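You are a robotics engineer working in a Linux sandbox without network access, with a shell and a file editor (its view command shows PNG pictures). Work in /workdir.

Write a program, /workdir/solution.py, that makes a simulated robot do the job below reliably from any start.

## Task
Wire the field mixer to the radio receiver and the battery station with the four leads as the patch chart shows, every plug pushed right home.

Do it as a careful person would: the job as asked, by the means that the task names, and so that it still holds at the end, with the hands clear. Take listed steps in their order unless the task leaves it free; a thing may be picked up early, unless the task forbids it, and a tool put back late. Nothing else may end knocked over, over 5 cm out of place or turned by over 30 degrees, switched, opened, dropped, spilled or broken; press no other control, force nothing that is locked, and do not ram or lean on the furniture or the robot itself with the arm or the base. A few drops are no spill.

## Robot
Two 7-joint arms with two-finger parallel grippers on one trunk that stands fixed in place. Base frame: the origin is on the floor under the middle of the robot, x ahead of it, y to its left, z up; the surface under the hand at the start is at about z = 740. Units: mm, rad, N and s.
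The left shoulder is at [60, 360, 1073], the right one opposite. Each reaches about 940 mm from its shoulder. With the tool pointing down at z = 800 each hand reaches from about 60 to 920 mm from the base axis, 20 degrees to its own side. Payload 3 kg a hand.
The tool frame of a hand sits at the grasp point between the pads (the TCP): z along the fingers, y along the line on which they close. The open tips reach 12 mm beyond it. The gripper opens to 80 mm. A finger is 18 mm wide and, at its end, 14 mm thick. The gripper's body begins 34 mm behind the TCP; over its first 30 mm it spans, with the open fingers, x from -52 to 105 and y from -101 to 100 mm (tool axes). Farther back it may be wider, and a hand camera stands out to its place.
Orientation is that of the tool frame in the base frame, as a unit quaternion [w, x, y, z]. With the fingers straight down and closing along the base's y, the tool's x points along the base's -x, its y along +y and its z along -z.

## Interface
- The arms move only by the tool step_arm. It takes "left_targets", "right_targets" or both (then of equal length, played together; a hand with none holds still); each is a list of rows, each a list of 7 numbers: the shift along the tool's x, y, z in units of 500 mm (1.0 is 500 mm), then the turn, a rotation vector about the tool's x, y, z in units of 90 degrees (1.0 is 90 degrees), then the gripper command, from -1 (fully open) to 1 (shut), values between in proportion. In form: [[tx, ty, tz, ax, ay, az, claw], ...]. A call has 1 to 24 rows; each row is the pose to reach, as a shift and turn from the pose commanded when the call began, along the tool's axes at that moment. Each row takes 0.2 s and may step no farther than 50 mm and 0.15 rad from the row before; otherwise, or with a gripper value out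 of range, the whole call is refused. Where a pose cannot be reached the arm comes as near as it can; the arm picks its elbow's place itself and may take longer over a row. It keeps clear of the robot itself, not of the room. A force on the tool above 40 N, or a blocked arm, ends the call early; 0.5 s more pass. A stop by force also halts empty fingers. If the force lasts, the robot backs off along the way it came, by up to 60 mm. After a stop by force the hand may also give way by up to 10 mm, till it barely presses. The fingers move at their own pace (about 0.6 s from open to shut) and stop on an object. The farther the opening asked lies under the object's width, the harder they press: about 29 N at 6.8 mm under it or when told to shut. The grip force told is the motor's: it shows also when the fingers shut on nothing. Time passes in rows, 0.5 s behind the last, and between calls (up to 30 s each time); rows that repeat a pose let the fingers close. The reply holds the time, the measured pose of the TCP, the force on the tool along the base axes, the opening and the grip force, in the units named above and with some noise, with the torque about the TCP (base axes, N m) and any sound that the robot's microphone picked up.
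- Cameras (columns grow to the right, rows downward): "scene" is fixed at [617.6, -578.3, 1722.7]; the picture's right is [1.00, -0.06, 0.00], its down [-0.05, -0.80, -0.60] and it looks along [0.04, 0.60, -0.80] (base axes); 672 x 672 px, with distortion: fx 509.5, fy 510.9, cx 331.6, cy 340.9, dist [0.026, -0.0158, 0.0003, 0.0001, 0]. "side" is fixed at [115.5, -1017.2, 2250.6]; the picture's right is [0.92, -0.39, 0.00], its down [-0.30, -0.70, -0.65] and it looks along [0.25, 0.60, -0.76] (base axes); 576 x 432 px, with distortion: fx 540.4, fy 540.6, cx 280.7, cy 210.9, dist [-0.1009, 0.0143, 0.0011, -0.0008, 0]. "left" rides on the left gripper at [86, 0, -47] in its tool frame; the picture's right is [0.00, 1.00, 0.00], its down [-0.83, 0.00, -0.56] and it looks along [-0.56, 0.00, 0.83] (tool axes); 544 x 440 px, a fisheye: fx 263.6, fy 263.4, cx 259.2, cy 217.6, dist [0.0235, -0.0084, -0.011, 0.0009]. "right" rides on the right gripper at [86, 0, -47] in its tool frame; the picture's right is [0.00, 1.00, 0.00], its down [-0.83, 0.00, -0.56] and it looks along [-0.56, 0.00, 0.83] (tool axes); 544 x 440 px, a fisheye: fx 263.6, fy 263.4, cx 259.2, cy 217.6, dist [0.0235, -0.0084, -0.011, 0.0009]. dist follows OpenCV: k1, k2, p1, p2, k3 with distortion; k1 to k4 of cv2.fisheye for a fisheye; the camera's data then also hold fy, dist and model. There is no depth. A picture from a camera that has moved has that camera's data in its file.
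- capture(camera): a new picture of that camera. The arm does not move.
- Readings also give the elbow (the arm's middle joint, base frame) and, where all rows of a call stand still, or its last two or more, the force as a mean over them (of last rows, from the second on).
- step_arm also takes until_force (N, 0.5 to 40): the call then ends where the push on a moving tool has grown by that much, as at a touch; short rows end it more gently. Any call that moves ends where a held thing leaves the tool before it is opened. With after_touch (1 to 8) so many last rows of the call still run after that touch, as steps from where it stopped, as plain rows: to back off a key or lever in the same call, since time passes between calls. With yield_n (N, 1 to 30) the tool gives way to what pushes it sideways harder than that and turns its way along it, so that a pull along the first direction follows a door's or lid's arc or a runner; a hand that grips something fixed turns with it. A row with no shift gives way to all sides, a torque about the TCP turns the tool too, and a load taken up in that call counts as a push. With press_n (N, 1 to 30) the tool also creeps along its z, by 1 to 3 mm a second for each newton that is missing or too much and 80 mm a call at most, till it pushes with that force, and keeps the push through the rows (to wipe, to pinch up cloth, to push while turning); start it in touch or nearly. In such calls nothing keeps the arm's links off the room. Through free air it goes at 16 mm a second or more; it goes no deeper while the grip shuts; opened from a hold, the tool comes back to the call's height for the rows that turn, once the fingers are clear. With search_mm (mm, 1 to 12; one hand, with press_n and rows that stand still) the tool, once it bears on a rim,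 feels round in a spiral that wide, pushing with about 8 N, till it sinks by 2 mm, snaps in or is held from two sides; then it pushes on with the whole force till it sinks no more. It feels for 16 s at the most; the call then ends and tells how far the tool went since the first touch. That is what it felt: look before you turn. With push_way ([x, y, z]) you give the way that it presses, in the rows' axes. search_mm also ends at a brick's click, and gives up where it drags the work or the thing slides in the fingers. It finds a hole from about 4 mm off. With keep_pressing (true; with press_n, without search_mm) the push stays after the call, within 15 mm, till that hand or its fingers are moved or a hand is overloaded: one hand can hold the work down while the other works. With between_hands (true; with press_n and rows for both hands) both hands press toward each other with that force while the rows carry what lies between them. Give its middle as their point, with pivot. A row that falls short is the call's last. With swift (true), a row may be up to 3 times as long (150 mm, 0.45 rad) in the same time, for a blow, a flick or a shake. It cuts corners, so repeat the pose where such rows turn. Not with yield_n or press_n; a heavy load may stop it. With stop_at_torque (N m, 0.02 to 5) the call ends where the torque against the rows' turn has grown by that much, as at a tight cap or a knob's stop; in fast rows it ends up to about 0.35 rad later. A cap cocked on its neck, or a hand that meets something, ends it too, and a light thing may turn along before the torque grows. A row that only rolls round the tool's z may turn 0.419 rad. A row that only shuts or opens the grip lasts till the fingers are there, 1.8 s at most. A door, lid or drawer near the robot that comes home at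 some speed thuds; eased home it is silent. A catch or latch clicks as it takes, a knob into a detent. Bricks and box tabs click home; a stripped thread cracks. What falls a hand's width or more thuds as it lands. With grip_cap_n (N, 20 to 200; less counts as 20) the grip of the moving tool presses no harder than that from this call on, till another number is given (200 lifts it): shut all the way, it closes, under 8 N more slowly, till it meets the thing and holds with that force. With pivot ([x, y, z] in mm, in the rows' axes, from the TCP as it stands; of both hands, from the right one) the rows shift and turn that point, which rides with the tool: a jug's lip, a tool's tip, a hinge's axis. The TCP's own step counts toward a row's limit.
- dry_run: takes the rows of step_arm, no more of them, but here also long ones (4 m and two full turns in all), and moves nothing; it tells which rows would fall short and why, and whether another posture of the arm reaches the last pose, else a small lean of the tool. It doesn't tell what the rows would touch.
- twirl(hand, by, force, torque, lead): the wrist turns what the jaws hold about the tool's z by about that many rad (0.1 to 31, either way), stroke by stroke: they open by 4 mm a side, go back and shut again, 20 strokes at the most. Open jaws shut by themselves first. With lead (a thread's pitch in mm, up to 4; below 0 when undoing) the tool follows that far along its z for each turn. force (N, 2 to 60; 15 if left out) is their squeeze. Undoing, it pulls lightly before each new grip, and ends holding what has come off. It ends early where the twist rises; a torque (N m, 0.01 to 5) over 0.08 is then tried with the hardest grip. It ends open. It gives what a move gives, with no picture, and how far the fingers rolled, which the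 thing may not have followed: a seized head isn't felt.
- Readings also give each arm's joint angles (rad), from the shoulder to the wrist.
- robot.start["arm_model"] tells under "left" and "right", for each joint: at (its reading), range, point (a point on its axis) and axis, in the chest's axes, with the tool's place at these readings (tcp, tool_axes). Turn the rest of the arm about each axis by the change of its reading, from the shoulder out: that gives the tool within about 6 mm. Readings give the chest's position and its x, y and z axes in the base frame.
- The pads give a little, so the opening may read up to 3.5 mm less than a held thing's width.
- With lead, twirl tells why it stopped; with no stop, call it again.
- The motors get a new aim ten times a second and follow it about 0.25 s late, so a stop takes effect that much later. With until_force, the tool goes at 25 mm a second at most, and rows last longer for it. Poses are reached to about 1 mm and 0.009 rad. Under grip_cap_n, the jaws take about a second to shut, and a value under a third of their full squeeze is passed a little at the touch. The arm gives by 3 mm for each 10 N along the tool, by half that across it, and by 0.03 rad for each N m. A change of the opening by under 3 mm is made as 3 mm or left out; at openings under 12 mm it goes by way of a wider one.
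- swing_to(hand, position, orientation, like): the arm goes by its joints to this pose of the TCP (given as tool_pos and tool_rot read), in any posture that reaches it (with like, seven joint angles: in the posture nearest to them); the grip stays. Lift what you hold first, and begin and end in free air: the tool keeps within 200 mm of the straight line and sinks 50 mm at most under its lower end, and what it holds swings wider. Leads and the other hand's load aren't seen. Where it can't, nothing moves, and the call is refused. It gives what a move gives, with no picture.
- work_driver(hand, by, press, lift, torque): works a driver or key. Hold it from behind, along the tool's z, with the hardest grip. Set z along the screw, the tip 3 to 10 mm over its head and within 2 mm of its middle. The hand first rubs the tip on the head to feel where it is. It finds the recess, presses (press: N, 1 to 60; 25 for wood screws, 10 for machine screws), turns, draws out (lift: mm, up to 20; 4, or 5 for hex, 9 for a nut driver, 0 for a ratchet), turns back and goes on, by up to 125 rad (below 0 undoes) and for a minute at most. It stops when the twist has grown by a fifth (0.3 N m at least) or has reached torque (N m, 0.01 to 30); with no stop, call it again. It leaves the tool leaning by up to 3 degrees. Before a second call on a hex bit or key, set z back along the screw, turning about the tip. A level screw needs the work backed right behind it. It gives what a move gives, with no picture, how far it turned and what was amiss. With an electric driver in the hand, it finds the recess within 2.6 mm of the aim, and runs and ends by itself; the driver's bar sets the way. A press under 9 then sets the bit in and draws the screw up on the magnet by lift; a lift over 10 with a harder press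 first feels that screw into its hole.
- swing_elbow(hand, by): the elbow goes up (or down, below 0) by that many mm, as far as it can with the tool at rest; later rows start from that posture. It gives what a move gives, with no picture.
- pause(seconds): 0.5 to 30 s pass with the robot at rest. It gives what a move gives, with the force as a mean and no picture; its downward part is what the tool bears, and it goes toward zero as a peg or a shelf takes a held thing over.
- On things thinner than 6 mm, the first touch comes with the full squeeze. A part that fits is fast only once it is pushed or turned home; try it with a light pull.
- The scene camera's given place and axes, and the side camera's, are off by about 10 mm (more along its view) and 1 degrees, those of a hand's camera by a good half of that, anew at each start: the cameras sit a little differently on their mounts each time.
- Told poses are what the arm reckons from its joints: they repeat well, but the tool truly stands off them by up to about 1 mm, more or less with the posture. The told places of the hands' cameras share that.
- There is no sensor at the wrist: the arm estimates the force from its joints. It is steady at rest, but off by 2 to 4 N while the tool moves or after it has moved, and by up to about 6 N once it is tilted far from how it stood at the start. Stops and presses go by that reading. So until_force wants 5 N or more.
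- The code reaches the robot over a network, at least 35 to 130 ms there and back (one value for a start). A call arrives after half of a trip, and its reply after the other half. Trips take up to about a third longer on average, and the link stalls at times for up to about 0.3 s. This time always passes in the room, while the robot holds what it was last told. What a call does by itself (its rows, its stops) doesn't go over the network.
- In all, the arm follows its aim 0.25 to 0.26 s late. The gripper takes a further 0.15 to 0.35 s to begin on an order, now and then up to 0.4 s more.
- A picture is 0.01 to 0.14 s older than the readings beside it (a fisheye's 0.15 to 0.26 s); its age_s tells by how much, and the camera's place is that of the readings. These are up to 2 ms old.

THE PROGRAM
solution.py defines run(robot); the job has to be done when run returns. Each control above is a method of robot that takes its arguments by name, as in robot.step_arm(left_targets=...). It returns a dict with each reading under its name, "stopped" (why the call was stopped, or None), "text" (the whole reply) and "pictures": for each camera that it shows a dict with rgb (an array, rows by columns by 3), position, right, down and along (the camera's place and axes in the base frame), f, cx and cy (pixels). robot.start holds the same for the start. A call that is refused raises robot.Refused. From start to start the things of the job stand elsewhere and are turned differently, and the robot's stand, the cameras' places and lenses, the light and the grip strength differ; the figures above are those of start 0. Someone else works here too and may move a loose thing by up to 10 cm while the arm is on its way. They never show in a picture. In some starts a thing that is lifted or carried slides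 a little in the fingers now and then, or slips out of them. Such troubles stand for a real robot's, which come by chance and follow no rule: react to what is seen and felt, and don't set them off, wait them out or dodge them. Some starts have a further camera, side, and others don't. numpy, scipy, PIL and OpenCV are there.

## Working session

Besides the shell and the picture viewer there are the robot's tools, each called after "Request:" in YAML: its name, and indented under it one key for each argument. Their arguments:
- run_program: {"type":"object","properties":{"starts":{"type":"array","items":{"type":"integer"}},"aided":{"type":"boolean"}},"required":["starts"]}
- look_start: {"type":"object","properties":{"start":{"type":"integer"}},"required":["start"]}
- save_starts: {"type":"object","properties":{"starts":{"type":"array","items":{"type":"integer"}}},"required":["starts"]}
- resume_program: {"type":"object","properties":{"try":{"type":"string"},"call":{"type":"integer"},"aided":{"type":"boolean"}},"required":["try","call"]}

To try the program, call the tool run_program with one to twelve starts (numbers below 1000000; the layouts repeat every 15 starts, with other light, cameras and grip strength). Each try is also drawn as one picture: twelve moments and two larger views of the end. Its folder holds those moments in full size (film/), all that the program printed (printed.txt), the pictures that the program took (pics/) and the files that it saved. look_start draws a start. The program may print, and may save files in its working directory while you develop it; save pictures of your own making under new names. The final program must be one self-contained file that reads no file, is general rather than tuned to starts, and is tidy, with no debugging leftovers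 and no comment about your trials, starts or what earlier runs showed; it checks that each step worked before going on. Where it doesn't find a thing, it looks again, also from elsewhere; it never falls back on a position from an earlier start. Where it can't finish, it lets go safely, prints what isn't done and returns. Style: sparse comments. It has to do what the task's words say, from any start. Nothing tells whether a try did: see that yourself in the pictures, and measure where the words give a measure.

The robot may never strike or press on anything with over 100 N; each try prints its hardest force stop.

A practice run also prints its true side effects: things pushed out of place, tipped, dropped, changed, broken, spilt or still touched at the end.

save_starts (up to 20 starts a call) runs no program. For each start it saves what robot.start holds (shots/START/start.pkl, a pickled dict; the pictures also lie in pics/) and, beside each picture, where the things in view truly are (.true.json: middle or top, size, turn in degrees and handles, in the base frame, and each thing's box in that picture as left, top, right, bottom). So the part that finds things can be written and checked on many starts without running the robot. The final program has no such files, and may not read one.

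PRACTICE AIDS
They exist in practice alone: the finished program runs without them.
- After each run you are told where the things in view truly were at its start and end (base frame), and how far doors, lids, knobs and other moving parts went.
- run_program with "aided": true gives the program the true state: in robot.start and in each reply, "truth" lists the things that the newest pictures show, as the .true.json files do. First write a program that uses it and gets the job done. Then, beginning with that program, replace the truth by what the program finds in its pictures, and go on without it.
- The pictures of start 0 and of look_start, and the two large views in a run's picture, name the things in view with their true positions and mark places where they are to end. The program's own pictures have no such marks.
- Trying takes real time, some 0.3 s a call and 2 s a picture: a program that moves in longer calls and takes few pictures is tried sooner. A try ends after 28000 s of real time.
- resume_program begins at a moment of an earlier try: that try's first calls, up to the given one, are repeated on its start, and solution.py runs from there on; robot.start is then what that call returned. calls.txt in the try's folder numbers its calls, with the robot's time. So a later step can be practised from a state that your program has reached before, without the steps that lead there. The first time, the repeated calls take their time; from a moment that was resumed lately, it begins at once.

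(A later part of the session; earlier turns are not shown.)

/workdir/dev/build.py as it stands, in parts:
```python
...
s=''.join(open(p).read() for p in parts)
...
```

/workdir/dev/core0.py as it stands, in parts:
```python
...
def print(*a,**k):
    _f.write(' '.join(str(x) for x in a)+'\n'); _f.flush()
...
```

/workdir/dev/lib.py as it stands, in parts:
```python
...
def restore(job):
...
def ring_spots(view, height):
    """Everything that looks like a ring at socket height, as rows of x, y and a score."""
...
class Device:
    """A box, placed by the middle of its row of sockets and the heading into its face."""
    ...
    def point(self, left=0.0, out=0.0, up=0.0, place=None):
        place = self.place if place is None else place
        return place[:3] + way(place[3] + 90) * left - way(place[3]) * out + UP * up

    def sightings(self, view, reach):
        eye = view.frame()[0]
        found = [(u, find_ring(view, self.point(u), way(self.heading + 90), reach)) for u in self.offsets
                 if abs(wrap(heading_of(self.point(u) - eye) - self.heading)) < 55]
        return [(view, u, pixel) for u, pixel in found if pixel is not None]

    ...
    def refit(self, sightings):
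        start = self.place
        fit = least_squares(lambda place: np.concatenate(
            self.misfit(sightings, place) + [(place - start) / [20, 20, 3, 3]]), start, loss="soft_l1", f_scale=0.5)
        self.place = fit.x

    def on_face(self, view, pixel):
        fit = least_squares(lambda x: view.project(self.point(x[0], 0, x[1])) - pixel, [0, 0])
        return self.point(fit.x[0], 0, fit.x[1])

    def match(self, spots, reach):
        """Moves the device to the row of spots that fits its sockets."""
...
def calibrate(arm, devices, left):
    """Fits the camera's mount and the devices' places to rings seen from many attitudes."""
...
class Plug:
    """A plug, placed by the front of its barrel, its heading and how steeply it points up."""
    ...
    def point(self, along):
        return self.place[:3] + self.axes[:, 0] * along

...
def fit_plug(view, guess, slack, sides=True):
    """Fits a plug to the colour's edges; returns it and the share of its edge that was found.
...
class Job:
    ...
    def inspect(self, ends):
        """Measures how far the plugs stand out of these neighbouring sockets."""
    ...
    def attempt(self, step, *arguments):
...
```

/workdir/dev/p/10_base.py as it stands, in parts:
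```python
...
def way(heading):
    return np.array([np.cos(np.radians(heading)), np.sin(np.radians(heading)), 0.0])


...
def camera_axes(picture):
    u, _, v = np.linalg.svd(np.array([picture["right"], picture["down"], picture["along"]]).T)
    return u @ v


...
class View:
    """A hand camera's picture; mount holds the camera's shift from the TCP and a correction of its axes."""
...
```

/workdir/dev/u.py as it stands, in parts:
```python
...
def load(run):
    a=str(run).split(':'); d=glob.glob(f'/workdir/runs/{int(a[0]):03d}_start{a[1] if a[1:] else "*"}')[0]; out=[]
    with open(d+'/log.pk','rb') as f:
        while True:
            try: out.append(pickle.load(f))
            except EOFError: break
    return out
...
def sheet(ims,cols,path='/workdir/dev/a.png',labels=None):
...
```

```bash
cd /workdir/dev; cat > sh2.py <<'E'
import sys,cv2,numpy as np
from u import sheet
d=sys.argv[1]; sc=float(sys.argv[2]); cols=int(sys.argv[3]); import glob
ims=[];lab=[]
for n in sys.argv[4:]:
    f=glob.glob(f'{d}/pics/{int(n):03d}_*.png')[0]
    im=cv2.imread(f)[::-1,::-1,::-1]
    ims.append(cv2.resize(im,None,fx=sc,fy=sc,interpolation=cv2.INTER_AREA)); lab.append(f.split('/')[-1][:-4])
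sheet(ims,cols,labels=lab)
E
python sh2.py ../runs/044_start177007 0.75 4 163 180 186 206 209 223 225 246 268 281 302 312 316 321 785 789; sed -n 176,325p ../runs/044_start177007/calls.txt | awk '{printf "%s:%s:%s ", $1,$2,substr($4,1,4)}' | sed 's/:step//g' | cut -c1-2500
```

```text
176:304.2 177:306.4 178:308.3 179:310.3 180:311.2 181:312.5 182:313.9 183:319.3 184:322.0 185:323.1:swin 186:323.2:capt 187:325.6 188:325.7:capt 189:327.3 190:328.9 191:330.0 192:331.2 193:332.3 194:349.1 195:352.5 196:355.8 197:359.2 198:362.5 199:365.9 200:369.2 201:372.6 202:375.9 203:376.9 204:378.5 205:379.6 206:381.2 207:381.3:capt 208:382.8 209:385.0 210:386.1 211:387.3 212:390.7 213:394.1 214:397.5 215:400.9 216:404.3 217:407.7 218:411.0 219:414.4 220:417.8 221:421.1 222:424.5 223:425.4 224:427.0 225:428.2 226:429.8 227:429.8:capt 228:431.4 229:433.3 230:434.4 231:435.6 232:439.0 233:442.3 234:444.1 235:445.1 236:446.2 237:447.4 238:449.0 239:449.0:capt 240:450.5 241:452.5 242:453.6 243:454.8 244:458.1 245:461.5 246:464.9 247:468.2 248:471.6 249:474.9 250:478.3 251:481.6 252:485.0 253:488.4 254:489.3 255:491.1 256:492.3 257:493.9 258:493.9:capt 259:495.5 260:497.4 261:498.6 262:499.7 263:501.5 264:502.5 265:504.1 266:505.3 267:506.9 268:506.9:capt 269:508.2 270:509.7:swin 271:511.1 272:511.1:capt 273:512.2 274:513.6:swin 275:515.3 276:515.4:capt 277:516.7 278:519.4:swin 279:520.2 280:522.8:swin 281:525.0 282:525.1:capt 283:528.6:swin 284:530.5 285:530.6:capt 286:532.0 287:533.6 288:535.7 289:537.7 290:539.6 291:540.6 292:541.7 293:543.1 294:547.9 295:553.2 296:555.2 297:556.5 298:560.4 299:565.8 300:567.1 301:567.2:capt 302:569.6 303:569.7:capt 304:571.2 305:572.8 306:574.0 307:575.1 308:576.3 309:577.4 310:578.6 311:579.7 312:580.9 313:584.2 314:587.6 315:591.0 316:594.3 317:597.7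 318:601.0 319:602.0 320:603.6 321:604.7 322:606.3 323:606.3:capt 324:607.7 325:609.3:swin 
```

View /workdir/dev/a.png

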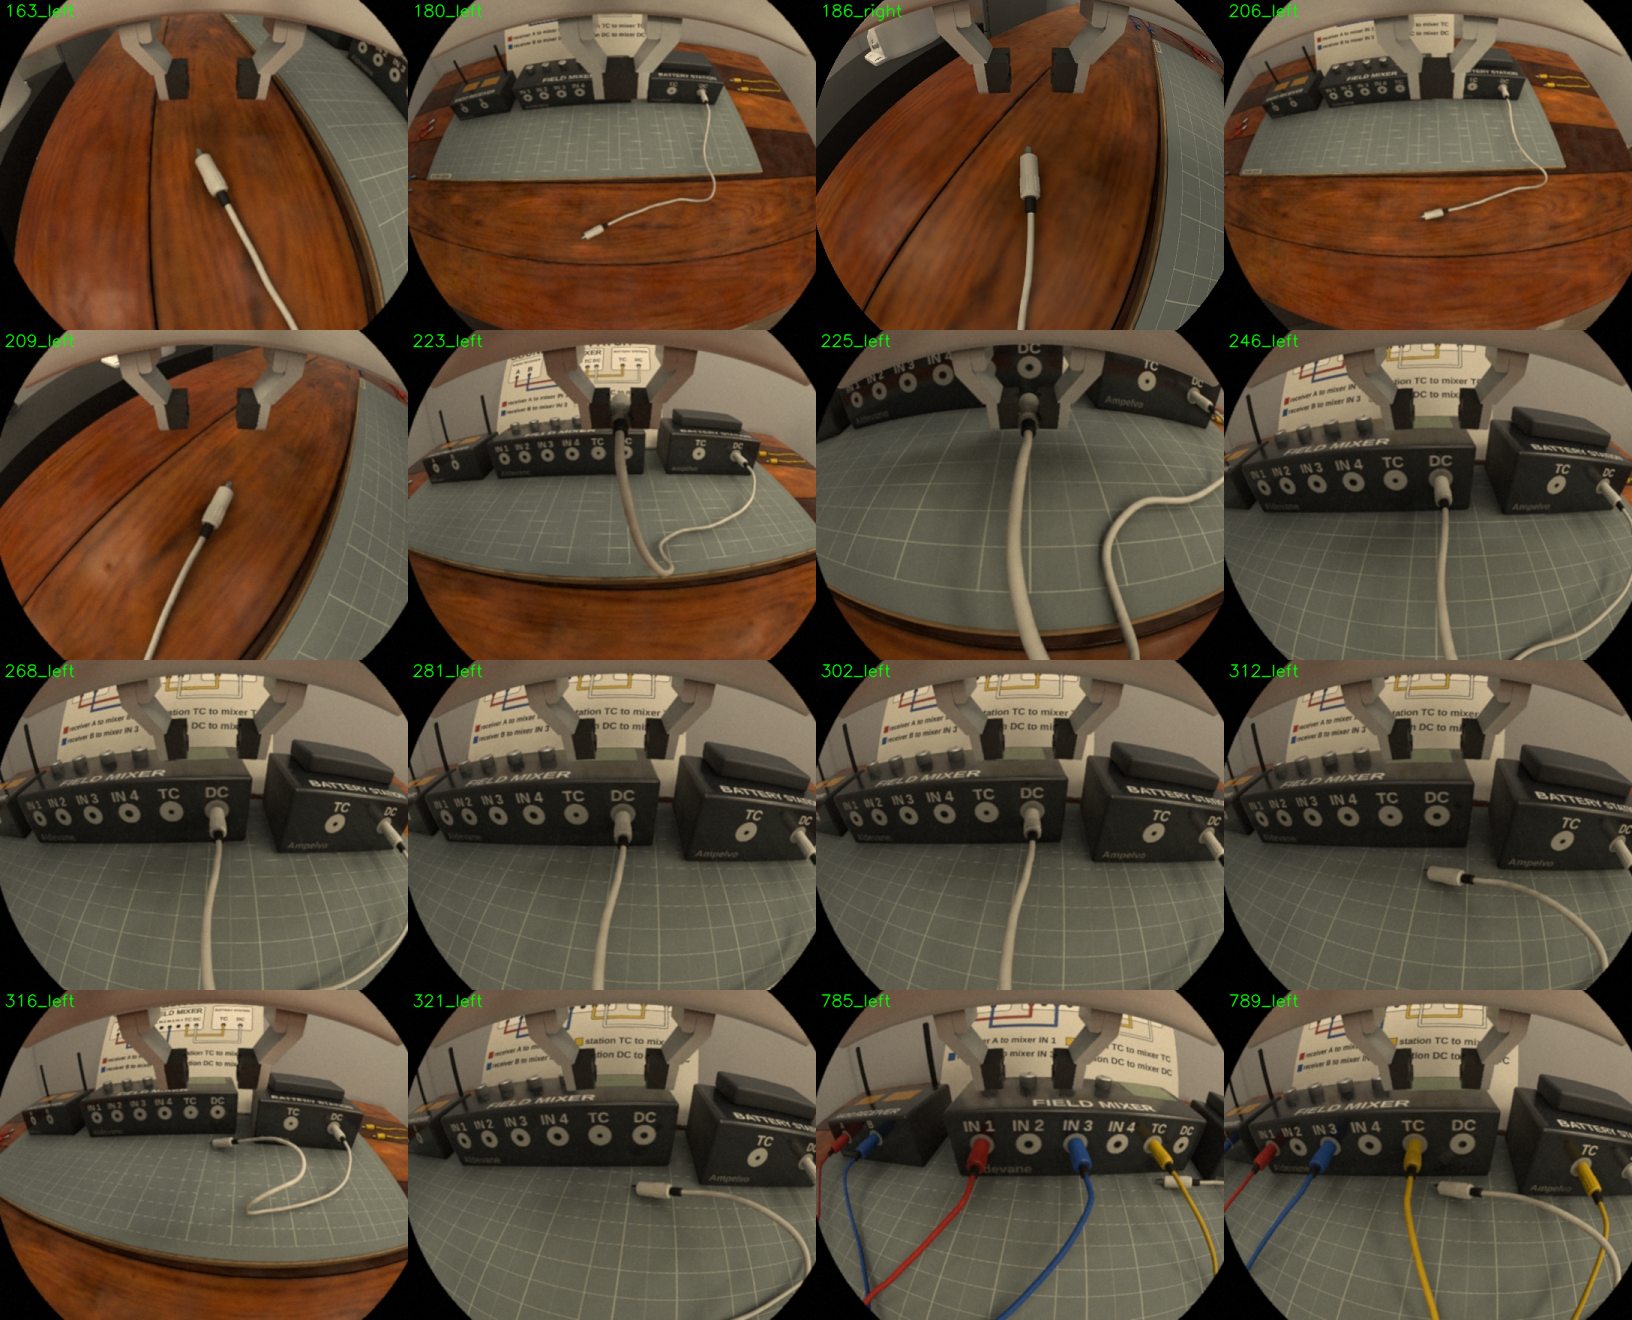

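```bash
cd /workdir/dev; cat > z.py <<'E'
import sys,cv2,numpy as np,glob
from u import sheet
ims=[];lab=[]
for n,(x,y) in [(225,(283,90)),(246,(290,200)),(268,(290,210)),(281,(285,215)),(302,(288,210)),(312,(283,205)),(321,(315,195)),(789,(318,200))]:
    f=glob.glob(f'../runs/044_start177007/pics/{int(n):03d}_*.png')[0]
    im=cv2.imread(f)[::-1,::-1,::-1]
    y0=max(0,y-55)
    ims.append(cv2.resize(im[y0:y0+110,x-45:x+45],None,fx=4.5,fy=4.5,interpolation=cv2.INTER_CUBIC)); lab.append(n)
sheet(ims,4,labels=lab)
E
python z.py; cat ../runs/044_start177007/pics/246_left.json; cat p/20_rings.py
```

```text
{"position": [584.5, 139.9, 884.7], "right": [-0.0246, 0.9997, -0.0051], "down": [0.6123, 0.0191, 0.7903], "along": [0.7902, 0.0164, -0.6126], "f": 263.6, "cx": 259.2, "cy": 217.6, "fy": 263.4, "dist": [0.0235, -0.0084, -0.011, 0.0009], "model": "fisheye", "age_s": 0.224}def ring_scores(patch, pitch):
    """How much each point looks like the middle of a pale ring, by the upper half, which no plug hides."""
    margin = int(13 / pitch)
    padded = np.pad(cv2.GaussianBlur(patch, (0, 0), 0.6 / pitch), margin, mode="edge")

    def spoke(radius, angle):
        i, j = np.round(way(angle)[:2] * radius / pitch).astype(int) + margin
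        return padded[j:j + patch.shape[0], i:i + patch.shape[1]]

    pairs = [(spoke(RING_RADIUS - 1.7, angle), spoke(RING_RADIUS + 1.7, angle)) for angle in range(-20, 201, 20)]
    return np.sort([(inner - outer) / (inner + outer + 0.1) for inner, outer in pairs], 0)[1:5].mean(0)


def find_ring(view, guess, across, reach):
    """The pixel at the middle of the socket's pale ring near the guess, or None."""
    pitch, margin = 0.35, 42
    half = int(reach / pitch) + margin
    grid = np.arange(-half, half + 1) * pitch
    patch = view.sample(view.gray, guess + grid[None, :, None] * across + grid[:, None, None] * UP)
    _, score, _, (i, j) = cv2.minMaxLoc(ring_scores(patch, pitch)[margin:-margin, margin:-margin])
    if score < RING_SCORE:
        return None
    centre = np.array([grid[i + margin], grid[j + margin]])
    spokes = np.array([way(angle)[:2] for angle in np.arange(0, 360, 7.5)])
    radii = np.arange(8.2, 13.01, 0.1)
    patch = cv2.GaussianBlur(patch, (0, 0), 1)
    for _ in range(2):
        points = (centre + spokes[:, None] * radii[None, :, None]) / pitch + half
        fall = np.maximum(-np.diff(ndimage.map_coordinates(patch, [points[..., 1], points[..., 0]], order=1)), 0)
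        sharp = fall.max(1) > 0.5 * np.median(fall.max(1))
        fall = np.maximum(fall - 0.4 * fall.max(1, keepdims=True), 0)
        edge = fall @ (radii[1:] - 0.05) / (fall.sum(1) + 1e-9)
        fit = least_squares(lambda x: (spokes @ x[:2] + x[2] - edge) * sharp, [0, 0, RING_RADIUS],
                            loss="cauchy", f_scale=0.12)
        centre = centre + fit.x[:2]
    find_ring.dbg = score, np.mean(sharp & (np.abs(fit.fun) < 0.3)), fit.x[2]  #DBG
    if np.mean(sharp & (np.abs(fit.fun) < 0.3)) < 0.55:
        return None
    return view.project(guess + centre[0] * across + centre[1] * UP)


def ring_spots(view, height):
    """Everything that looks like a ring at socket height, as rows of x, y and a score."""
    pitch, eye, spots = 0.7, view.frame()[0], []
    ys, zs = eye[1] + np.arange(-420, 420, pitch), height + np.arange(-32, 32, pitch)
    for x in eye[0] + np.arange(160, 560, 24):
        scores = ring_scores(view.sample(view.gray, np.stack(np.broadcast_arrays(x, ys[None], zs[:, None]), -1)), pitch)
        for j, i in np.argwhere((scores > RING_SCORE) & (scores == ndimage.maximum_filter(scores, 15))):
            ray = np.array([x, ys[i], zs[j]]) - eye
            spot = eye + ray * (height - eye[2]) / ray[2]
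            if abs(spot[0] - x) < 18:
                spots.append([*spot[:2], scores[j, i]])
    kept = []
    for spot in sorted(spots, key=lambda s: -s[2]):
        if all(np.hypot(spot[0] - k[0], spot[1] - k[1]) > 12 for k in kept):
            kept.append(spot)
    return np.array(kept).reshape(-1, 3)


class Device:
    """A box, placed by the middle of its row of sockets and the heading into its face."""

    def __init__(self, name, place):
        self.name, self.place = name, np.array(place, float)
        self.offsets = np.array(list(SOCKETS[name].values()))

    @property
    def heading(self):
        return self.place[3]

    def point(self, left=0.0, out=0.0, up=0.0, place=None):
        place = self.place if place is None else place
        return place[:3] + way(place[3] + 90) * left - way(place[3]) * out + UP * up

    def sightings(self, view, reach):
        eye = view.frame()[0]
        found = [(u, find_ring(view, self.point(u), way(self.heading + 90), reach)) for u in self.offsets
                 if abs(wrap(heading_of(self.point(u) - eye) - self.heading)) < 55]
        return [(view, u, pixel) for u, pixel in found if pixel is not None]

    def misfit(self, sightings, place, mount=None):
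        return [view.project(self.point(u, place=place), mount) - pixel for view, u, pixel in sightings]

    def local(self, point):
        """How far a point lies to the left of the middle and out from the face."""
        offset = point[:3] - self.place[:3]
        return offset @ way(self.heading + 90), -offset @ way(self.heading)

    def refit(self, sightings):
        start = self.place
        fit = least_squares(lambda place: np.concatenate(
            self.misfit(sightings, place) + [(place - start) / [20, 20, 3, 3]]), start, loss="soft_l1", f_scale=0.5)
        self.place = fit.x

    def on_face(self, view, pixel):
        fit = least_squares(lambda x: view.project(self.point(x[0], 0, x[1])) - pixel, [0, 0])
        return self.point(fit.x[0], 0, fit.x[1])

    def match(self, spots, reach):
        """Moves the device to the row of spots that fits its sockets."""
        best, span = None, self.offsets[0] - self.offsets[-1]
        for a, b in itertools.permutations(spots[:, :2], 2):
            heading, middle = heading_of(a - b) - 90, (a + b) / 2
            shift = np.linalg.norm(middle - self.place[:2])
            if abs(np.linalg.norm(a - b) / span - 1) > 0.2 or abs(wrap(heading)) > 30 or shift > reach:
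                continue
            row = middle + self.offsets[:, None] / span * (a - b)
            gaps = np.linalg.norm(row[:, None] - spots[None, :, :2], axis=2)
            score = (spots[:, 2] * (gaps < 6)).max(1).sum() - shift / 1000
            if (gaps.min(1) < 6).sum() >= 0.8 * len(row) and (best is None or score > best[0]):
                best = score, [*middle, self.place[2], wrap(heading)]
        if best is None:
            raise Setback(f"the {self.name} is not in sight")
        self.place = np.array(best[1])

    def relocate(self, view):
        """Finds the device again, also where it has been moved; returns the sightings."""
        sightings = self.sightings(view, 14)
        unmoved = sum(np.linalg.norm(self.on_face(view, pixel) - self.point(u)) < 4 for _, u, pixel in sightings)
        beyond = 2 * self.offsets[0] - self.offsets[1]
        stray = any(find_ring(view, self.point(u), way(self.heading + 90), 6) is not None for u in (beyond, -beyond))
        if stray or 2 * unmoved < len(self.offsets):
            log("wide search", self.name, unmoved, len(sightings), stray)  #DBG
            self.match(ring_spots(view, self.place[2]), 150)
            sightings = self.sightings(view, 10)
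        self.refit(sightings)
        return sightings


def calibrate(arm, devices, left):
    """Fits the camera's mount and the devices' places to rings seen from many attitudes."""
    arm.width = 80
    views, seen = [], []
    starts = [device.place.copy() for device in devices]

    def misfit(x):
        rows = [(x[:6] - arm.told_mount) / [20, 20, 20, 0.04, 0.04, 0.04]]
        for device, sightings, place, start in zip(devices, seen, x[6:].reshape(-1, 4), starts):
            rows += device.misfit(sightings, place, x[:6]) + [(place - start) / [60, 60, 30, 15]]
        return np.concatenate(rows)

    for shift, out, up, turn, lean, roll in (
            (0, 150, 110, 0, 8, 0), (60, 115, 62, -35, 0, 0), (0, 105, 70, 0, 10, 22), (0, 95, 60, 0, 28, 0),
            (0, 105, 70, 0, 10, -22), (-60, 115, 62, 35, 0, 0), (0, 75, 50, 0, -5, 0), (0, 65, 15, 0, 8, 0)):
        arm.go(pose_at(devices[0].point(left + shift, out, up), devices[0].heading + turn, lean, roll), settle=3)
        views.append(arm.look("cal"))
        seen = [[sighting for view in views for sighting in device.sightings(view, 14)] for device in devices]
        fit = least_squares(misfit, np.concatenate([arm.mount] + [device.place for device in devices]),
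                            x_scale="jac", loss="soft_l1", f_scale=0.5)
        arm.mount[:] = fit.x[:6]
        for device, place in zip(devices, fit.x[6:].reshape(-1, 4)):
            device.place = place
    log("cal", arm.name, [len(s) for s in seen], fit.x[:3] - arm.told_mount[:3], np.degrees(fit.x[3:6]), fit.x[6:], np.median(np.abs(fit.fun)).round(2), np.abs(fit.fun).max().round(2))  #DBG
    if len(seen[0]) < 8 or np.median(np.abs(fit.fun)) > 0.5:
        raise Setback(f"the {arm.name} camera could not be checked against the sockets")
    band = np.array([way(angle) for angle in range(0, 360, 20)])[None, :, :2] @ [way(devices[0].heading + 90), UP]
    arm.white = np.median([view.sample(view.picture["rgb"], devices[0].point(u) + 7 * band)[0].mean(0)
                           for view, u, _ in seen[0]], 0)
```

View /workdir/dev/a.png

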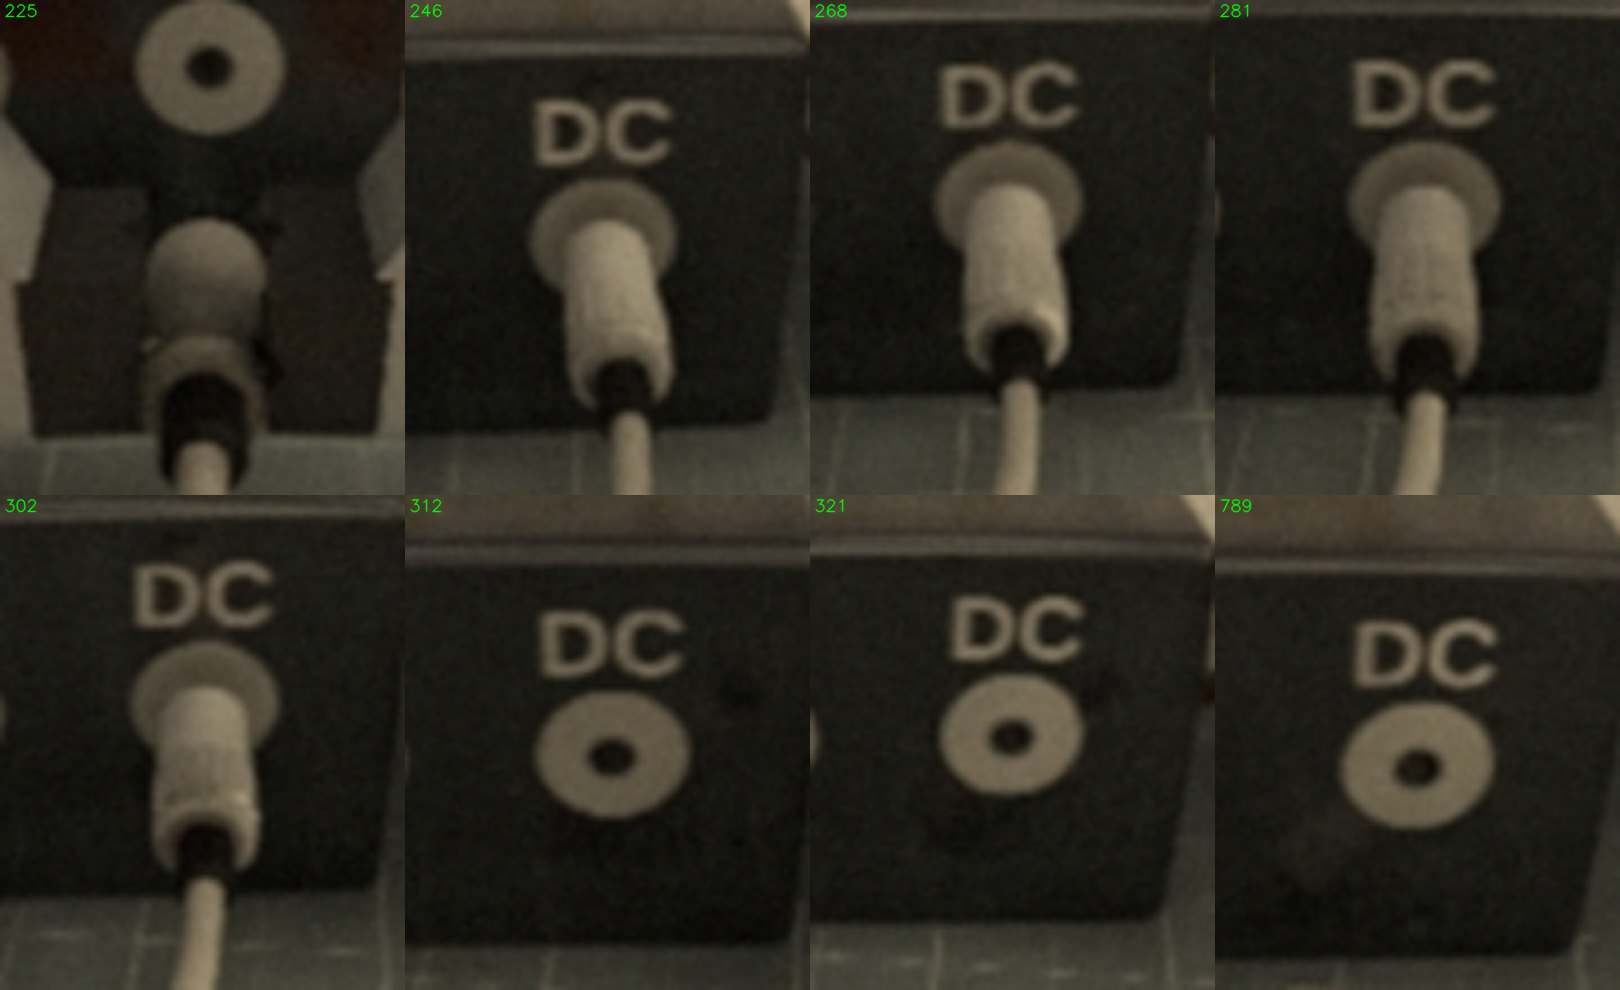

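```bash
cd /workdir/dev; cat > rep.py <<'E'
import json,glob,cv2,numpy as np,sys,pickle
import u,lib
from u import *
def getpic(d,n):
    f=glob.glob(f'{d}/pics/{int(n):03d}_*.png')[0]; p=json.load(open(f[:-4]+'.json')); p['rgb']=cv2.imread(f)[:,:,::-1].copy()
    for k in('position','right','down','along'): p[k]=np.array(p[k])
    return p
class FakeArm:
    def __init__(s,d,name,seq):
        s.d,s.name,s.seq=d,name,list(seq); s.white=np.full(3,105.)
        ax=np.array([[0,1,0],[-.83,0,-.56],[-.56,0,.83]]); ax/=np.linalg.norm(ax,axis=1,keepdims=True)
        s.told_mount=np.r_[ax@[86,0,-47],0,0,0]; s.mount=s.told_mount.copy()
    def view(s,n):
        p=getpic(s.d,n); return View(p,s.mount,s.white,np.r_[p['position']-camera_axes(p)@s.told_mount[:3],0,0,0])
    def look(s,tag=''): return s.view(s.seq.pop(0))
    def go(s,*a,**k): pass
def cal_left(d):
    ns=sorted(int(f.split('/')[-1][:3]) for f in glob.glob(d+'/pics/*_left.png'))[1:11]
    a=FakeArm(d,'left',ns)
    mixer=Device('mixer',[700,250,791,0]); mixer.match(ring_spots(a.look(),791),500)
    rec=Device('receiver',[*mixer.point(260),mixer.heading]); rec.match(ring_spots(a.look(),791),150)
    calibrate(a,[mixer,rec],100); return a,mixer,rec
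if __name__=='__main__':
    d='../runs/044_start177007'
    a,mixer,rec=cal_left(d)
    for n in (246,268,281,302,312,321):
        v=a.view(n); s=mixer.sightings(v,14); mixer.refit(s)
        holes={u:mixer.on_face(v,p) for _,u,p in s}
        print(n,mixer.place,len(s),list(holes), holes.get(-100,0)-mixer.point(-100))
        hole=holes.get(-100,mixer.point(-100))
        for gap in (0,5):
            p,sh=fit_plug(v,Plug('white',[*(hole-way(mixer.heading)*gap),mixer.heading,0]),np.array([4,.3,.1,1.5,1]))
            p2,sh2=fit_plug(v,Plug('white',[*(hole-way(mixer.heading)*gap),mixer.heading,0]),np.array([4,.3,.1,5,5]))
            print('   ',gap,round((hole-p.place[:3])@way(mixer.heading),2),round(sh,2),p.place[3:],'| free',round((hole-p2.place[:3])@way(mixer.heading),2),round(sh2,2),p2.place[3:])
E
python build.py; python rep.py
```

```text
# cal left [39, 13] [ 0.08 -3.17 -4.97] [-0.03  0.02  0.23] [713.99 243.59 791.23   1.45 707.46 503.07 791.03   1.28] 0.15 0.62
246 [718.24 239.59 791.11   3.93] 5 [np.float64(60.0), np.float64(20.0), np.float64(-20.0), np.float64(-60.0), np.float64(-100.0)] [ 0.   -0.02  0.05]
    0 2.67 0.82 [ 4.27 -1.09] | free 2.54 0.82 [ 4.74 -1.91]
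    5 2.73 0.85 [ 4.22 -1.03] | free 2.56 0.82 [ 4.78 -1.94]
268 [721.99 236.58 790.85   6.24] 5 [np.float64(60.0), np.float64(20.0), np.float64(-20.0), np.float64(-60.0), np.float64(-100.0)] [ 0.   -0.03  0.07]
    0 2.41 0.76 [ 5.54 -1.52] | free 2.36 0.74 [ 5.57 -2.43]
    5 2.38 0.76 [ 5.53 -1.67] | free 2.41 0.71 [ 5.47 -2.39]
281 [722.82 235.92 790.94   6.69] 5 [np.float64(60.0), np.float64(20.0), np.float64(-20.0), np.float64(-60.0), np.float64(-100.0)] [ 0.01 -0.06  0.06]
    0 2.6 0.76 [ 6.13 -1.41] | free 2.42 0.74 [ 6.13 -2.8 ]
    5 2.61 0.76 [ 6.14 -1.44] | free 2.51 0.76 [ 5.99 -2.61]
302 [726.01 233.65 791.14   8.5 ] 5 [np.float64(60.0), np.float64(20.0), np.float64(-20.0), np.float64(-60.0), np.float64(-100.0)] [ 0.01 -0.04  0.07]
    0 2.35 0.74 [ 7.59 -2.11] | free 2.05 0.76 [ 7.57 -4.45]
    5 2.46 0.65 [ 7.57 -1.98] | free 2.11 0.76 [ 7.43 -4.4 ]
312 [726.09 233.3  790.87   8.5 ] 5 [np.float64(60.0), np.float64(20.0), np.float64(-20.0), np.float64(-60.0), np.float64(-100.0)] [ 0.01 -0.04  0.01]
    0 -9.79 0.32 [ 8.46 -0.43] | free -5.17 0.32 [10.33 12.07]
    5 10.26 0.26 [ 9.09 -0.61] | free 5.76 0.32 [  5.47 -15.58]
321 [726.31 233.66 791.12   8.55] 6 [np.float64(100.0), np.float64(60.0), np.float64(20.0), np.float64(-20.0), np.float64(-60.0), np.float64(-100.0)] [ 0.01 -0.04  0.  ]
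    0 -9.93 0.47 [ 8.13 -0.23] | free -7.44 0.35 [11.25  5.71]
    5 12.4 0.35 [8.79 0.03] | free 10.22 0.32 [ 8.43 -5.6 ]
```

```bash
cd /workdir/dev; cat build.py; cat p/30_chart.py | head -50; grep -h "push twist\|twisted" ../runs/043_start*/dbg.txt | awk '/twisted/{print}' | awk '{print $3,$5}' | sort -n | uniq -c | tr '\n' ';'
```

```text
import sys,glob,re,pickle
# build.py debug [RUN:start CALL] [tail.py] -> solution.py (debug build); build.py final -> clean build; no argument -> lib only
parts=sorted(glob.glob('/workdir/dev/p/*.py')); A=sys.argv[1:]
s=''.join(open(p).read() for p in parts)
open('/workdir/dev/lib.py','w').write(s)
if A==['final']:
    s=''.join(open(p).read() for p in parts if '00_dbg' not in p)
    s=''.join(l for l in s.splitlines(True) if not l.rstrip().endswith('#DBG'))
    s=re.sub(r'\.look\([^()]*\)','.look()',s).replace('def look(self, tag=""):','def look(self):')
    open('/workdir/solution.py','w').write(s.rstrip()+'\n')
elif A:
    if len(A)>2:
        a=A[1].split(':'); d=glob.glob(f'/workdir/runs/{int(a[0]):03d}_start{a[1] if a[1:] else "*"}')[0]
        with open(d+'/state.pk','rb') as f:
            while True:
                st=pickle.load(f)
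                if st['call']==int(A[2]): break
        s=s.replace('RESUME=None','RESUME='+repr(pickle.dumps(st)))
        s=s.replace('picture = robot.start["pictures"][name]','picture = dict(position=np.zeros(3),right=[1,0,0],down=[0,1,0],along=[0,0,1])')
    for t in A:
        if t.endswith('.py'): s+='\n'+open(t).read()
    open('/workdir/solution.py','w').write(s)
compile(s,'solution.py','exec')
def read_chart(view, mixer):
    """The sockets that the chart's coloured lines join, as {colour: [(device, socket), ...]}, or None."""
    names = [(device, socket) for device in SOCKETS for socket in SOCKETS[device]]
    drawn = -np.array([DEVICE_OFFSETS[device] + SOCKETS[device][socket] for device, socket in names])
    share = (drawn - drawn[0]) / (drawn[-1] - drawn[0])
    slope = UP * 0.9 + way(mixer.heading) * 0.44
    sheet = view.sample(view.rgb, mixer.point(0, -290, 130)
                        - np.arange(-380, 380, 0.8)[None, :, None] * way(mixer.heading + 90)
                        - np.arange(-130, 130, 0.8)[:, None, None] * slope)
    sheet = cv2.GaussianBlur(sheet, (0, 0), 0.8)
    paper = cv2.GaussianBlur(cv2.morphologyEx(sheet, cv2.MORPH_CLOSE, np.ones((31, 31))), (0, 0), 6)
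    tint = sheet / np.maximum(paper, 0.1)
    ink = (1 - tint.max(2)) * (paper.mean(2) > 0.5 * paper.mean(2).max())
    blobs = cv2.GaussianBlur(ink, (0, 0), 3.5) - cv2.GaussianBlur(ink, (0, 0), 9)
    nearby = ndimage.maximum_filter(blobs, 7)
    peaks = np.argwhere((blobs == nearby) & (blobs > 0.08))[:, ::-1].astype(float)

    def at(image, points):
        return ndimage.map_coordinates(image, [points[..., 1], points[..., 0]], order=1)

    first, last = (peaks[k] for k in np.nonzero(
        (np.abs(peaks[None, :, 0] - peaks[:, None, 0] - 420) < 150)
        & (np.abs(peaks[None, :, 1] - peaks[:, None, 1]) < 45)))
    rows = np.concatenate([first[:, None] + (share + skew * share * (1 - share))[:, None] * (last - first)[:, None]
                           for skew in np.arange(-0.2, 0.21, 0.04)])
    gaps = (rows[:, 1:] + rows[:, :-1]) / 2
    scores = np.minimum(at(nearby, rows), 0.25).mean(1) - np.maximum(at(ink, gaps), 0).mean(1)
    for row in rows[np.argsort(-scores)[:5]]:
        dots = peaks[np.linalg.norm(row[:, None] - peaks[None], axis=2).argmin(1)]
        right = (dots[7] - dots[2]) / 5
        stub = (np.arange(-0.26, 0.27, 0.04)[:, None, None] * right
                + np.arange(0.74, 0.99, 0.04)[None, :, None] * [-right[1], right[0]])
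        r, g, b = (at(tint[..., c], dots[:, None, None] + stub).mean(2) for c in range(3))
        marks = {"red": (r - g).max(1), "blue": (b - r).max(1), "yellow": (g - b).max(1)}
        marks["white"] = np.where(np.max(list(marks.values()), 0) < 0.15, np.ptp(r + g + b, axis=1), 0)
        wiring = {}
        for colour, mark in marks.items():
            order = np.argsort(-mark)
            ends = [names[k] for k in sorted(order[:2])]
            if mark[order[1]] > max(0.15, 1.6 * mark[order[2]]) and [d for d, _ in ends].count("mixer") == 1:
                wiring[colour] = ends
        if len({end for ends in wiring.values() for end in ends}) == 8:
            return wiring
    return None


      1 2 True;      4 3 True;     21 4 True;     16 5 True;      1 6 False;      5 6 True;     10 7 True;     17 8 True;     15 9 True;      5 10 True;      2 11 True;      1 12 False;      1 14 False;      1 15 True;
```

```bash
cd /workdir/dev; cat > mkst.py <<'E'
from rep import *
import collections
d='../runs/044_start177007'
a,mixer,rec=cal_left(d)
arm=lambda m,w:dict(mount=m,told_mount=a.told_mount,white=w,aim=np.zeros(6),width=24,held=None)
wiring={'red':[('receiver','A'),('mixer','IN 1')],'blue':[('receiver','B'),('mixer','IN 3')],'yellow':[('mixer','TC'),('station','TC')],'white':[('mixer','DC'),('station','DC')]}
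with open(d+'/state.pk','wb') as f:
  for call,gaps in((206,{('station','DC'):0.,('mixer','DC'):5.}),):
    st=dict(call=call,left=arm(a.mount,a.white),right=arm(a.told_mount.copy(),a.white),board=mixer.place.copy(),devices=dict(mixer=mixer.place,receiver=rec.place,station=np.r_[mixer.point(-250),mixer.heading]),clues={},
      rest=dict(wiring=wiring,gaps=gaps,snaps=collections.Counter(),misses=collections.Counter(),turned=set(),setbacks=0))
    pickle.dump(st,f)
E
python mkst.py; cat > tail_push.py <<'E'
def run(robot):
    job = restore(Job(robot))
    end=('mixer','DC')
    for _ in range(2):
        job.attempt(job.advance,end)
    job.inspect([end])
E
python build.py debug 44:177007 206 tail_push.py
```

```text
# cal left [39, 13] [ 0.08 -3.17 -4.97] [-0.03  0.02  0.23] [713.99 243.59 791.23   1.45 707.46 503.07 791.03   1.28] 0.15 0.62
```

Request:
resume_program:
  try: "044_start177007"
  call: 206
  aided: true

```text
start 177007: the program ran to its end; ended at 444 s after 34 calls; force stops 1, the hardest at 40 N; side effects: none; picture: runs/045_start177007/film.png
truly, at the start (base frame, mm): red lead middle [640.0, 894.0, 743.0]; red plug middle [693.0, 773.0, 747.0], turned 31.0 degrees; red plug middle [729.0, 795.0, 747.0], turned 31.0 degrees; blue lead middle [487.0, 882.0, 743.0]; blue plug middle [488.0, 749.0, 747.0], turned 8.0 degrees; blue plug middle [530.0, 756.0, 747.0], turned 8.0 degrees; yellow lead middle [863.0, -340.0, 743.0]; yellow plug middle [816.0, -225.0, 746.0], turned -166.0 degrees; yellow plug middle [857.0, -216.0, 746.0], turned -166.0 degrees; white lead middle [719.0, -339.0, 743.0]; white plug middle [672.0, -225.0, 746.0], turned -167.0 degrees; white plug middle [713.0, -216.0, 746.0], turned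 -167.0 degrees; battery station middle [768.0, -5.0, 797.0], turned -89.0 degrees; work board middle [678.0, 243.0, 745.0], turned -89.0 degrees; radio receiver middle [758.0, 500.0, 826.0], turned -89.0 degrees; field mixer middle [763.0, 245.0, 793.0], turned -89.0 degrees
truly, at the end (base frame, mm): red lead middle [640.0, 894.0, 743.0]; red plug middle [693.0, 773.0, 747.0], turned 31.0 degrees; red plug middle [729.0, 795.0, 747.0], turned 31.0 degrees; blue lead middle [487.0, 882.0, 743.0]; blue plug middle [488.0, 749.0, 747.0], turned 8.0 degrees; blue plug middle [530.0, 756.0, 747.0], turned 8.0 degrees; yellow lead middle [863.0, -340.0, 743.0]; yellow plug middle [816.0, -225.0, 746.0], turned -166.0 degrees; yellow plug middle [857.0, -216.0, 746.0], turned -166.0 degrees; white lead middle [613.0, 68.0, 786.0]; white plug middle [707.0, -41.0, 791.0], turned -84.0 degrees; white plug middle [712.0, 136.0, 794.0], turned 92.0 degrees; field mixer middle [771.0, 242.0, 793.0], turned -84.0 degrees; work board middle [679.0, 243.0, 745.0], turned -89.0 degrees; battery station middle [770.0, -5.0, 797.0], turned -88.0 degrees; patch chart middle [955.0, 267.0, 873.0], turned -91.0 degrees
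```

```bash
cd /workdir; cut -c1-230 runs/045_start177007/dbg.txt | grep -v "^t " ; grep "^t " runs/045_start177007/dbg.txt | grep "\['" | cut -c1-330
```

```text
# ===== advance [('mixer', 'DC')] call 206
# pic 0 check left
# gap white 2.78 share 0.79 true [6.3]
# dev [718.62 240.71 790.87   3.85] 5 [[718.8, 240.6, 4.0]]
# pic 1 regrip left
# levelled [ 1.6 -0.6  2.4] [(array([-3.37, -0.81,  3.06]), 84)]
# push twist 2.97 [ 9.5  0.2 -0.1] [ 2.67 -0.15 -0.18] False 
# push twist 1.91 [10.1 -0.5  1.1] [ 2.37  0.41 -0.48] False 
# push twist 1.40 [9.8 0.1 1.3] [ 2.73  0.48 -0.18] False 
# push twist 0.35 [13.7 -1.1 -0.4] [ 2.8   1.1  -0.28] False 
# push twist -0.06 [9.2 0.1 2. ] [ 2.7   1.28 -0.23] False 
# push twist -1.76 [10.4  0.7 -0.8] [ 2.8   1.77 -0.48] False 
# push twist -2.61 [10.   1.4  0.5] [ 3.34  2.16 -0.48] False 
# push twist -4.22 [13.2  2.3  1.3] [ 3.29  2.57 -0.38] False 
# push twist -4.79 [12.2  1.9 -1.8] [ 3.32  2.54 -0.44] False 
# push twist -5.68 [12.   3.3  0.2] [ 3.35  2.76 -0.4 ] False 
# push twist -6.85 [8.7 1.9 0.5] [ 3.11  2.75 -0.23] False 
# twisted 11 -6.85 False
# ===== advance [('mixer', 'DC')] call 227
# pic 2 check left
# gap white 2.24 share 0.79 true [5.5]
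# dev [722.46 237.68 790.72   6.36] 5 [[723.0, 238.0, 6.0]]
# pic 3 regrip left
# levelled [0.4 0.5 0.5] [(array([-4.52, -0.17,  3.43]), 84)]
# push twist 2.79 [ 2.3  0.6 -2.7] [0. 0. 0.] False stopped in row 11 (left hand): the force on the tool passed 
# twisted 1 2.79 False
# pic 4 check left
# gap white 2.91 share 0.65 true [7.0]
# dev [722.83 237.98 790.6    6.4 ] 5 [[723.0, 237.0, 6.0]]
t 438.9 l [709.1  135.3  795.8    5.76   6.62   3.69] e[-1.78 -0.53  0.34] F[-2.5  0.6  2.6] op 10.6 q[39, 47, -21, 97, 14, 35, 19] ['stopped in row 11 (left hand): the force on the tool passed its limit at 40 N (the readings are from after the']
```

```bash
cd /workdir; for f in runs/0{38,39,43}_start*/dbg.txt; do grep -v "^t " $f | awk -v f=$f '/=====/{hdr=$0; n=0} {buf[n++]=$0} /twisted.*False/{flag=1; s=""; for(i=0;i<n;i++) if(buf[i]~/push twist/){split(buf[i],a," "); s=s" "a[4]} ; print f, hdr; print "   ", s} flag&&/# gap/{print "   ",$0; flag=0}'; done | cut -c1-200; for f in runs/0{38,39,43}_start*/dbg.txt; do grep "^t " $f | grep -o "\[['\"].*" | sed 's/[0-9.]\+/N/g' | cut -c1-120; done | sort | uniq -c | sort -rn | head -12
```

```text
runs/038_start1014/dbg.txt # ===== advance [('receiver', 'A')] call 357
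     8.67 7.43 6.31 4.70 3.19 1.21 -0.39 -2.11 -4.60 -5.61 -8.00
    # gap red 10.85 share 0.94 true []
runs/039_start34009/dbg.txt # ===== advance [('mixer', 'TC')] call 218
     5.80 5.01 4.50 3.83 2.93 2.44 1.66 0.96 0.55 -0.15 -0.84 -1.44 -2.12 -2.62 -4.21 -5.63
    # gap yellow 2.22 share 0.91 true []
runs/043_start24004/dbg.txt # ===== advance [('mixer', 'DC')] call 111
     6.48 6.08 5.08 3.68 3.39 2.19 0.48 -1.12 -2.71 -4.01 -5.71 -7.30
    # gap white -9.89 share 0.29 true []
runs/043_start41020/dbg.txt # ===== advance [('receiver', 'A')] call 356
     10.51 9.02 8.12 7.24 6.33 4.93
    # gap red 11.26 share 0.97 true []
runs/043_start42014/dbg.txt # ===== advance [('receiver', 'A')] call 357
     11.74 10.94 9.61 8.70 7.42 5.82 4.61 3.11 2.32 1.12 0.05 -1.17 -2.47 -4.17
    # gap red 11.39 share 1.00 true []
   1326 ['head pan, tilt: [N, N]']
    259 ['heard: snap']
    108 ['left hand out of reach, approached as far as the arm can: row N']
     24 ['head pan, tilt: [N, N]', 'heard: snap']
      8 ['left hand out of reach, approached as far as the arm can: row N', 'head pan, tilt: [N, N]']
      7 ['stopped in row N (left hand): the force on the tool passed its limit at N N (the readings are from after the ']
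      4 ['stopped in row N (right hand): the force on the tool changed by as much as was asked; the commanded pose now l']
      2 ['the right tool went since the first touch: [N, -N, N]', 'stopped in row N (right hand): it sank and bears again, or is
      2 ['the left tool went since the first touch: [N, N, N]', 'stopped in row N (left hand): it sank and bears again, or is he
      2 ['stopped in row N (right hand): the held thing left the tool; the commanded pose is now the measured one']
      2 ['stopped in row N (left hand): the force on the tool changed by as much as was asked; the commanded pose now li']
      2 ['heard: thud', 'stopped in row N (right hand): the held thing left the tool; the commanded pose is now the measured one
```

```bash
cd /workdir; for f in 038_start1014 043_start41020 043_start42014 039_start34009; do echo $f; grep -v "^t " runs/$f/dbg.txt | awk '/twisted.*False/{c=24} c>0{c--; print}' | grep -v "# pic" | awk '/push twist/{printf "%s(%s) ", $4, $5$6; next} {print ""; printf "%s ", substr($0,1,70)} /twisted.*True/{exit}'; echo; done; grep -v "^t " runs/043_start24004/dbg.txt | awk '/call 111/{c=60} c>0{c--; print}' | grep -v "push down\|# pic" | cut -c1-140 | head -45
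```

```text
038_start1014

# twisted 11 -8.00 False 
# ===== advance [('receiver', 'A')] call 410 
# gap red 10.85 share 0.94 true [] 
# dev [776.29 496.1  790.52  -1.59] 2 [] 
# levelled [ 0.6  0.4 -0.2] [] 9.74([4.52.) 8.51([5.1) 5.74([2.72.1) 2.82([2.5) 0.02([3.30.3) -2.28([4.5) -3.18([7.1) -3.94([6.1) -4.65([6.5) -5.43([9.) 
# twisted 10 -5.43 True 
043_start41020

# twisted 6 4.93 False 
# ===== advance [('receiver', 'A')] call 406 
# gap red 11.26 share 0.97 true [] 
# dev [766.26 534.27 790.95  -1.89] 2 [] 
# levelled [-0.8 -0.9 -0.3] [] 10.45([6.4) 9.34([8.7) 7.35([3.6) 4.75([4.1) 1.96([4.30.7) -0.53([4.3) -1.45([4.3) -2.53([5.7) -3.09([10.2-2.3) 
# twisted 9 -3.09 True 
043_start42014

# twisted 14 -4.17 False 
# ===== advance [('receiver', 'A')] call 417 
# gap red 11.39 share 1.00 true [] 
# dev [697.49 506.4  791.18  -1.73] 2 [] 
# levelled [ 1.2 -0.2  0. ] [] 11.16([8.3) 10.05([8.70.3) 9.17([10.5-0.4) 8.69([9.8) 5.57([4.6) 3.17([5.9) 0.17([5.9) -1.95([6.6) -2.14([8.6) 
# twisted 9 -2.14 True 
039_start34009

# twisted 16 -5.63 False 
# ===== advance [('mixer', 'TC')] call 268 
# gap yellow 2.22 share 0.91 true [] 
# dev [722.98 200.49 790.66   3.19] 6 [] 
# levelled [ 0.8 -1.1  0.2] [] 0.75([4.61.5) -0.15([7.9) 
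# twisted 2 -0.15 True 
# ===== advance [('mixer', 'DC')] call 111
# plugs white [(array([459.,  93., 745.,  98.]), 1.01)]
# plugs white [(array([458.,  94., 745.,  98.]), 0.99)]
# closer [457.83  92.31 745.28  98.46   0.  ] 0.94 False []
# lower 0.09 [ 0.13  0.25  0.29  0.07  0.03 -0.04] [-1.7  1.9  5. ] 
# held0 [21.79  0.   -7.34  0.    0.  ] 10.80 213.85
# dev [716.91 203.78 790.93   0.31] 6 []
# held [21.76  0.69 -2.9   0.43 -3.57] share 0.81 rise 3.81 tilt -4.57 10.50 []
# hole [717.96 104.   790.55] [-0.    0.12 -0.18] [717.27 203.88 790.73   0.4 ]
# push 11.86 [ 0.3  0.5 -1.1] [ 0.37 -0.53  0.1 ] 
# push 9.76 [ 0.4  0.7 -1.3] [ 0.77 -0.71  0.2 ] 
# push 7.87 [ 0.3 -0.8 -0.4] [ 1.37 -0.2   0.1 ] 
# push 6.97 [ 7.5 -1.  -2.4] [ 2.97 -0.18  0.1 ] 
# push 6.97 [10.2 -1.1 -3.6] [ 3.83 -0.11  0.37] 
# push twist 6.48 [11.7  0.9 -0.7] [3.7  0.41 1.13] False 
# push twist 6.08 [6.2 3.1 1.3] [3.47 0.59 0.54] False 
# push twist 5.08 [9.1 1.4 0.4] [4.21 0.37 0.92] False 
# push twist 3.68 [10.7 -0.3 -2. ] [ 3.95 -0.02  1.19] False 
# push twist 3.39 [10.7  0.   1.2] [4.57 0.44 1.54] False 
# push twist 2.19 [10.1  0.5 -1. ] [4.51 0.55 1.39] False 
# push twist 0.48 [ 9.5  1.5 -2.3] [4.35 0.25 1.31] False 
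# push twist -1.12 [ 9.8  1.8 -1.5] [4.47 0.64 1.67] False 
# push twist -2.71 [11.2  3.2 -0.8] [4.49 0.6  1.29] False 
# push twist -4.01 [ 9.8  2.8 -0.4] [4.42 0.47 0.82] False 
# push twist -5.71 [ 9.1  2.7 -1.5] [4.34 0.75 1.09] False 
# push twist -7.30 [10.1  1.6 -0.8] [4.57 0.82 1.24] False 
# twisted 12 -7.30 False
# ===== advance [('mixer', 'DC')] call 155
# gap white -9.89 share 0.29 true []
# dev [723.44 199.82 790.72   3.99] 4 []
# gap white -9.94 share 0.35 true []
# dev [722.9  200.   790.5    4.23] 6 []
# ===== advance [('mixer', 'DC')] call 165
# plugs white []
# plugs white []
# plugs white []
# plugs white []
# plugs white []
# plugs white []
# plugs white []
# plugs white []
```

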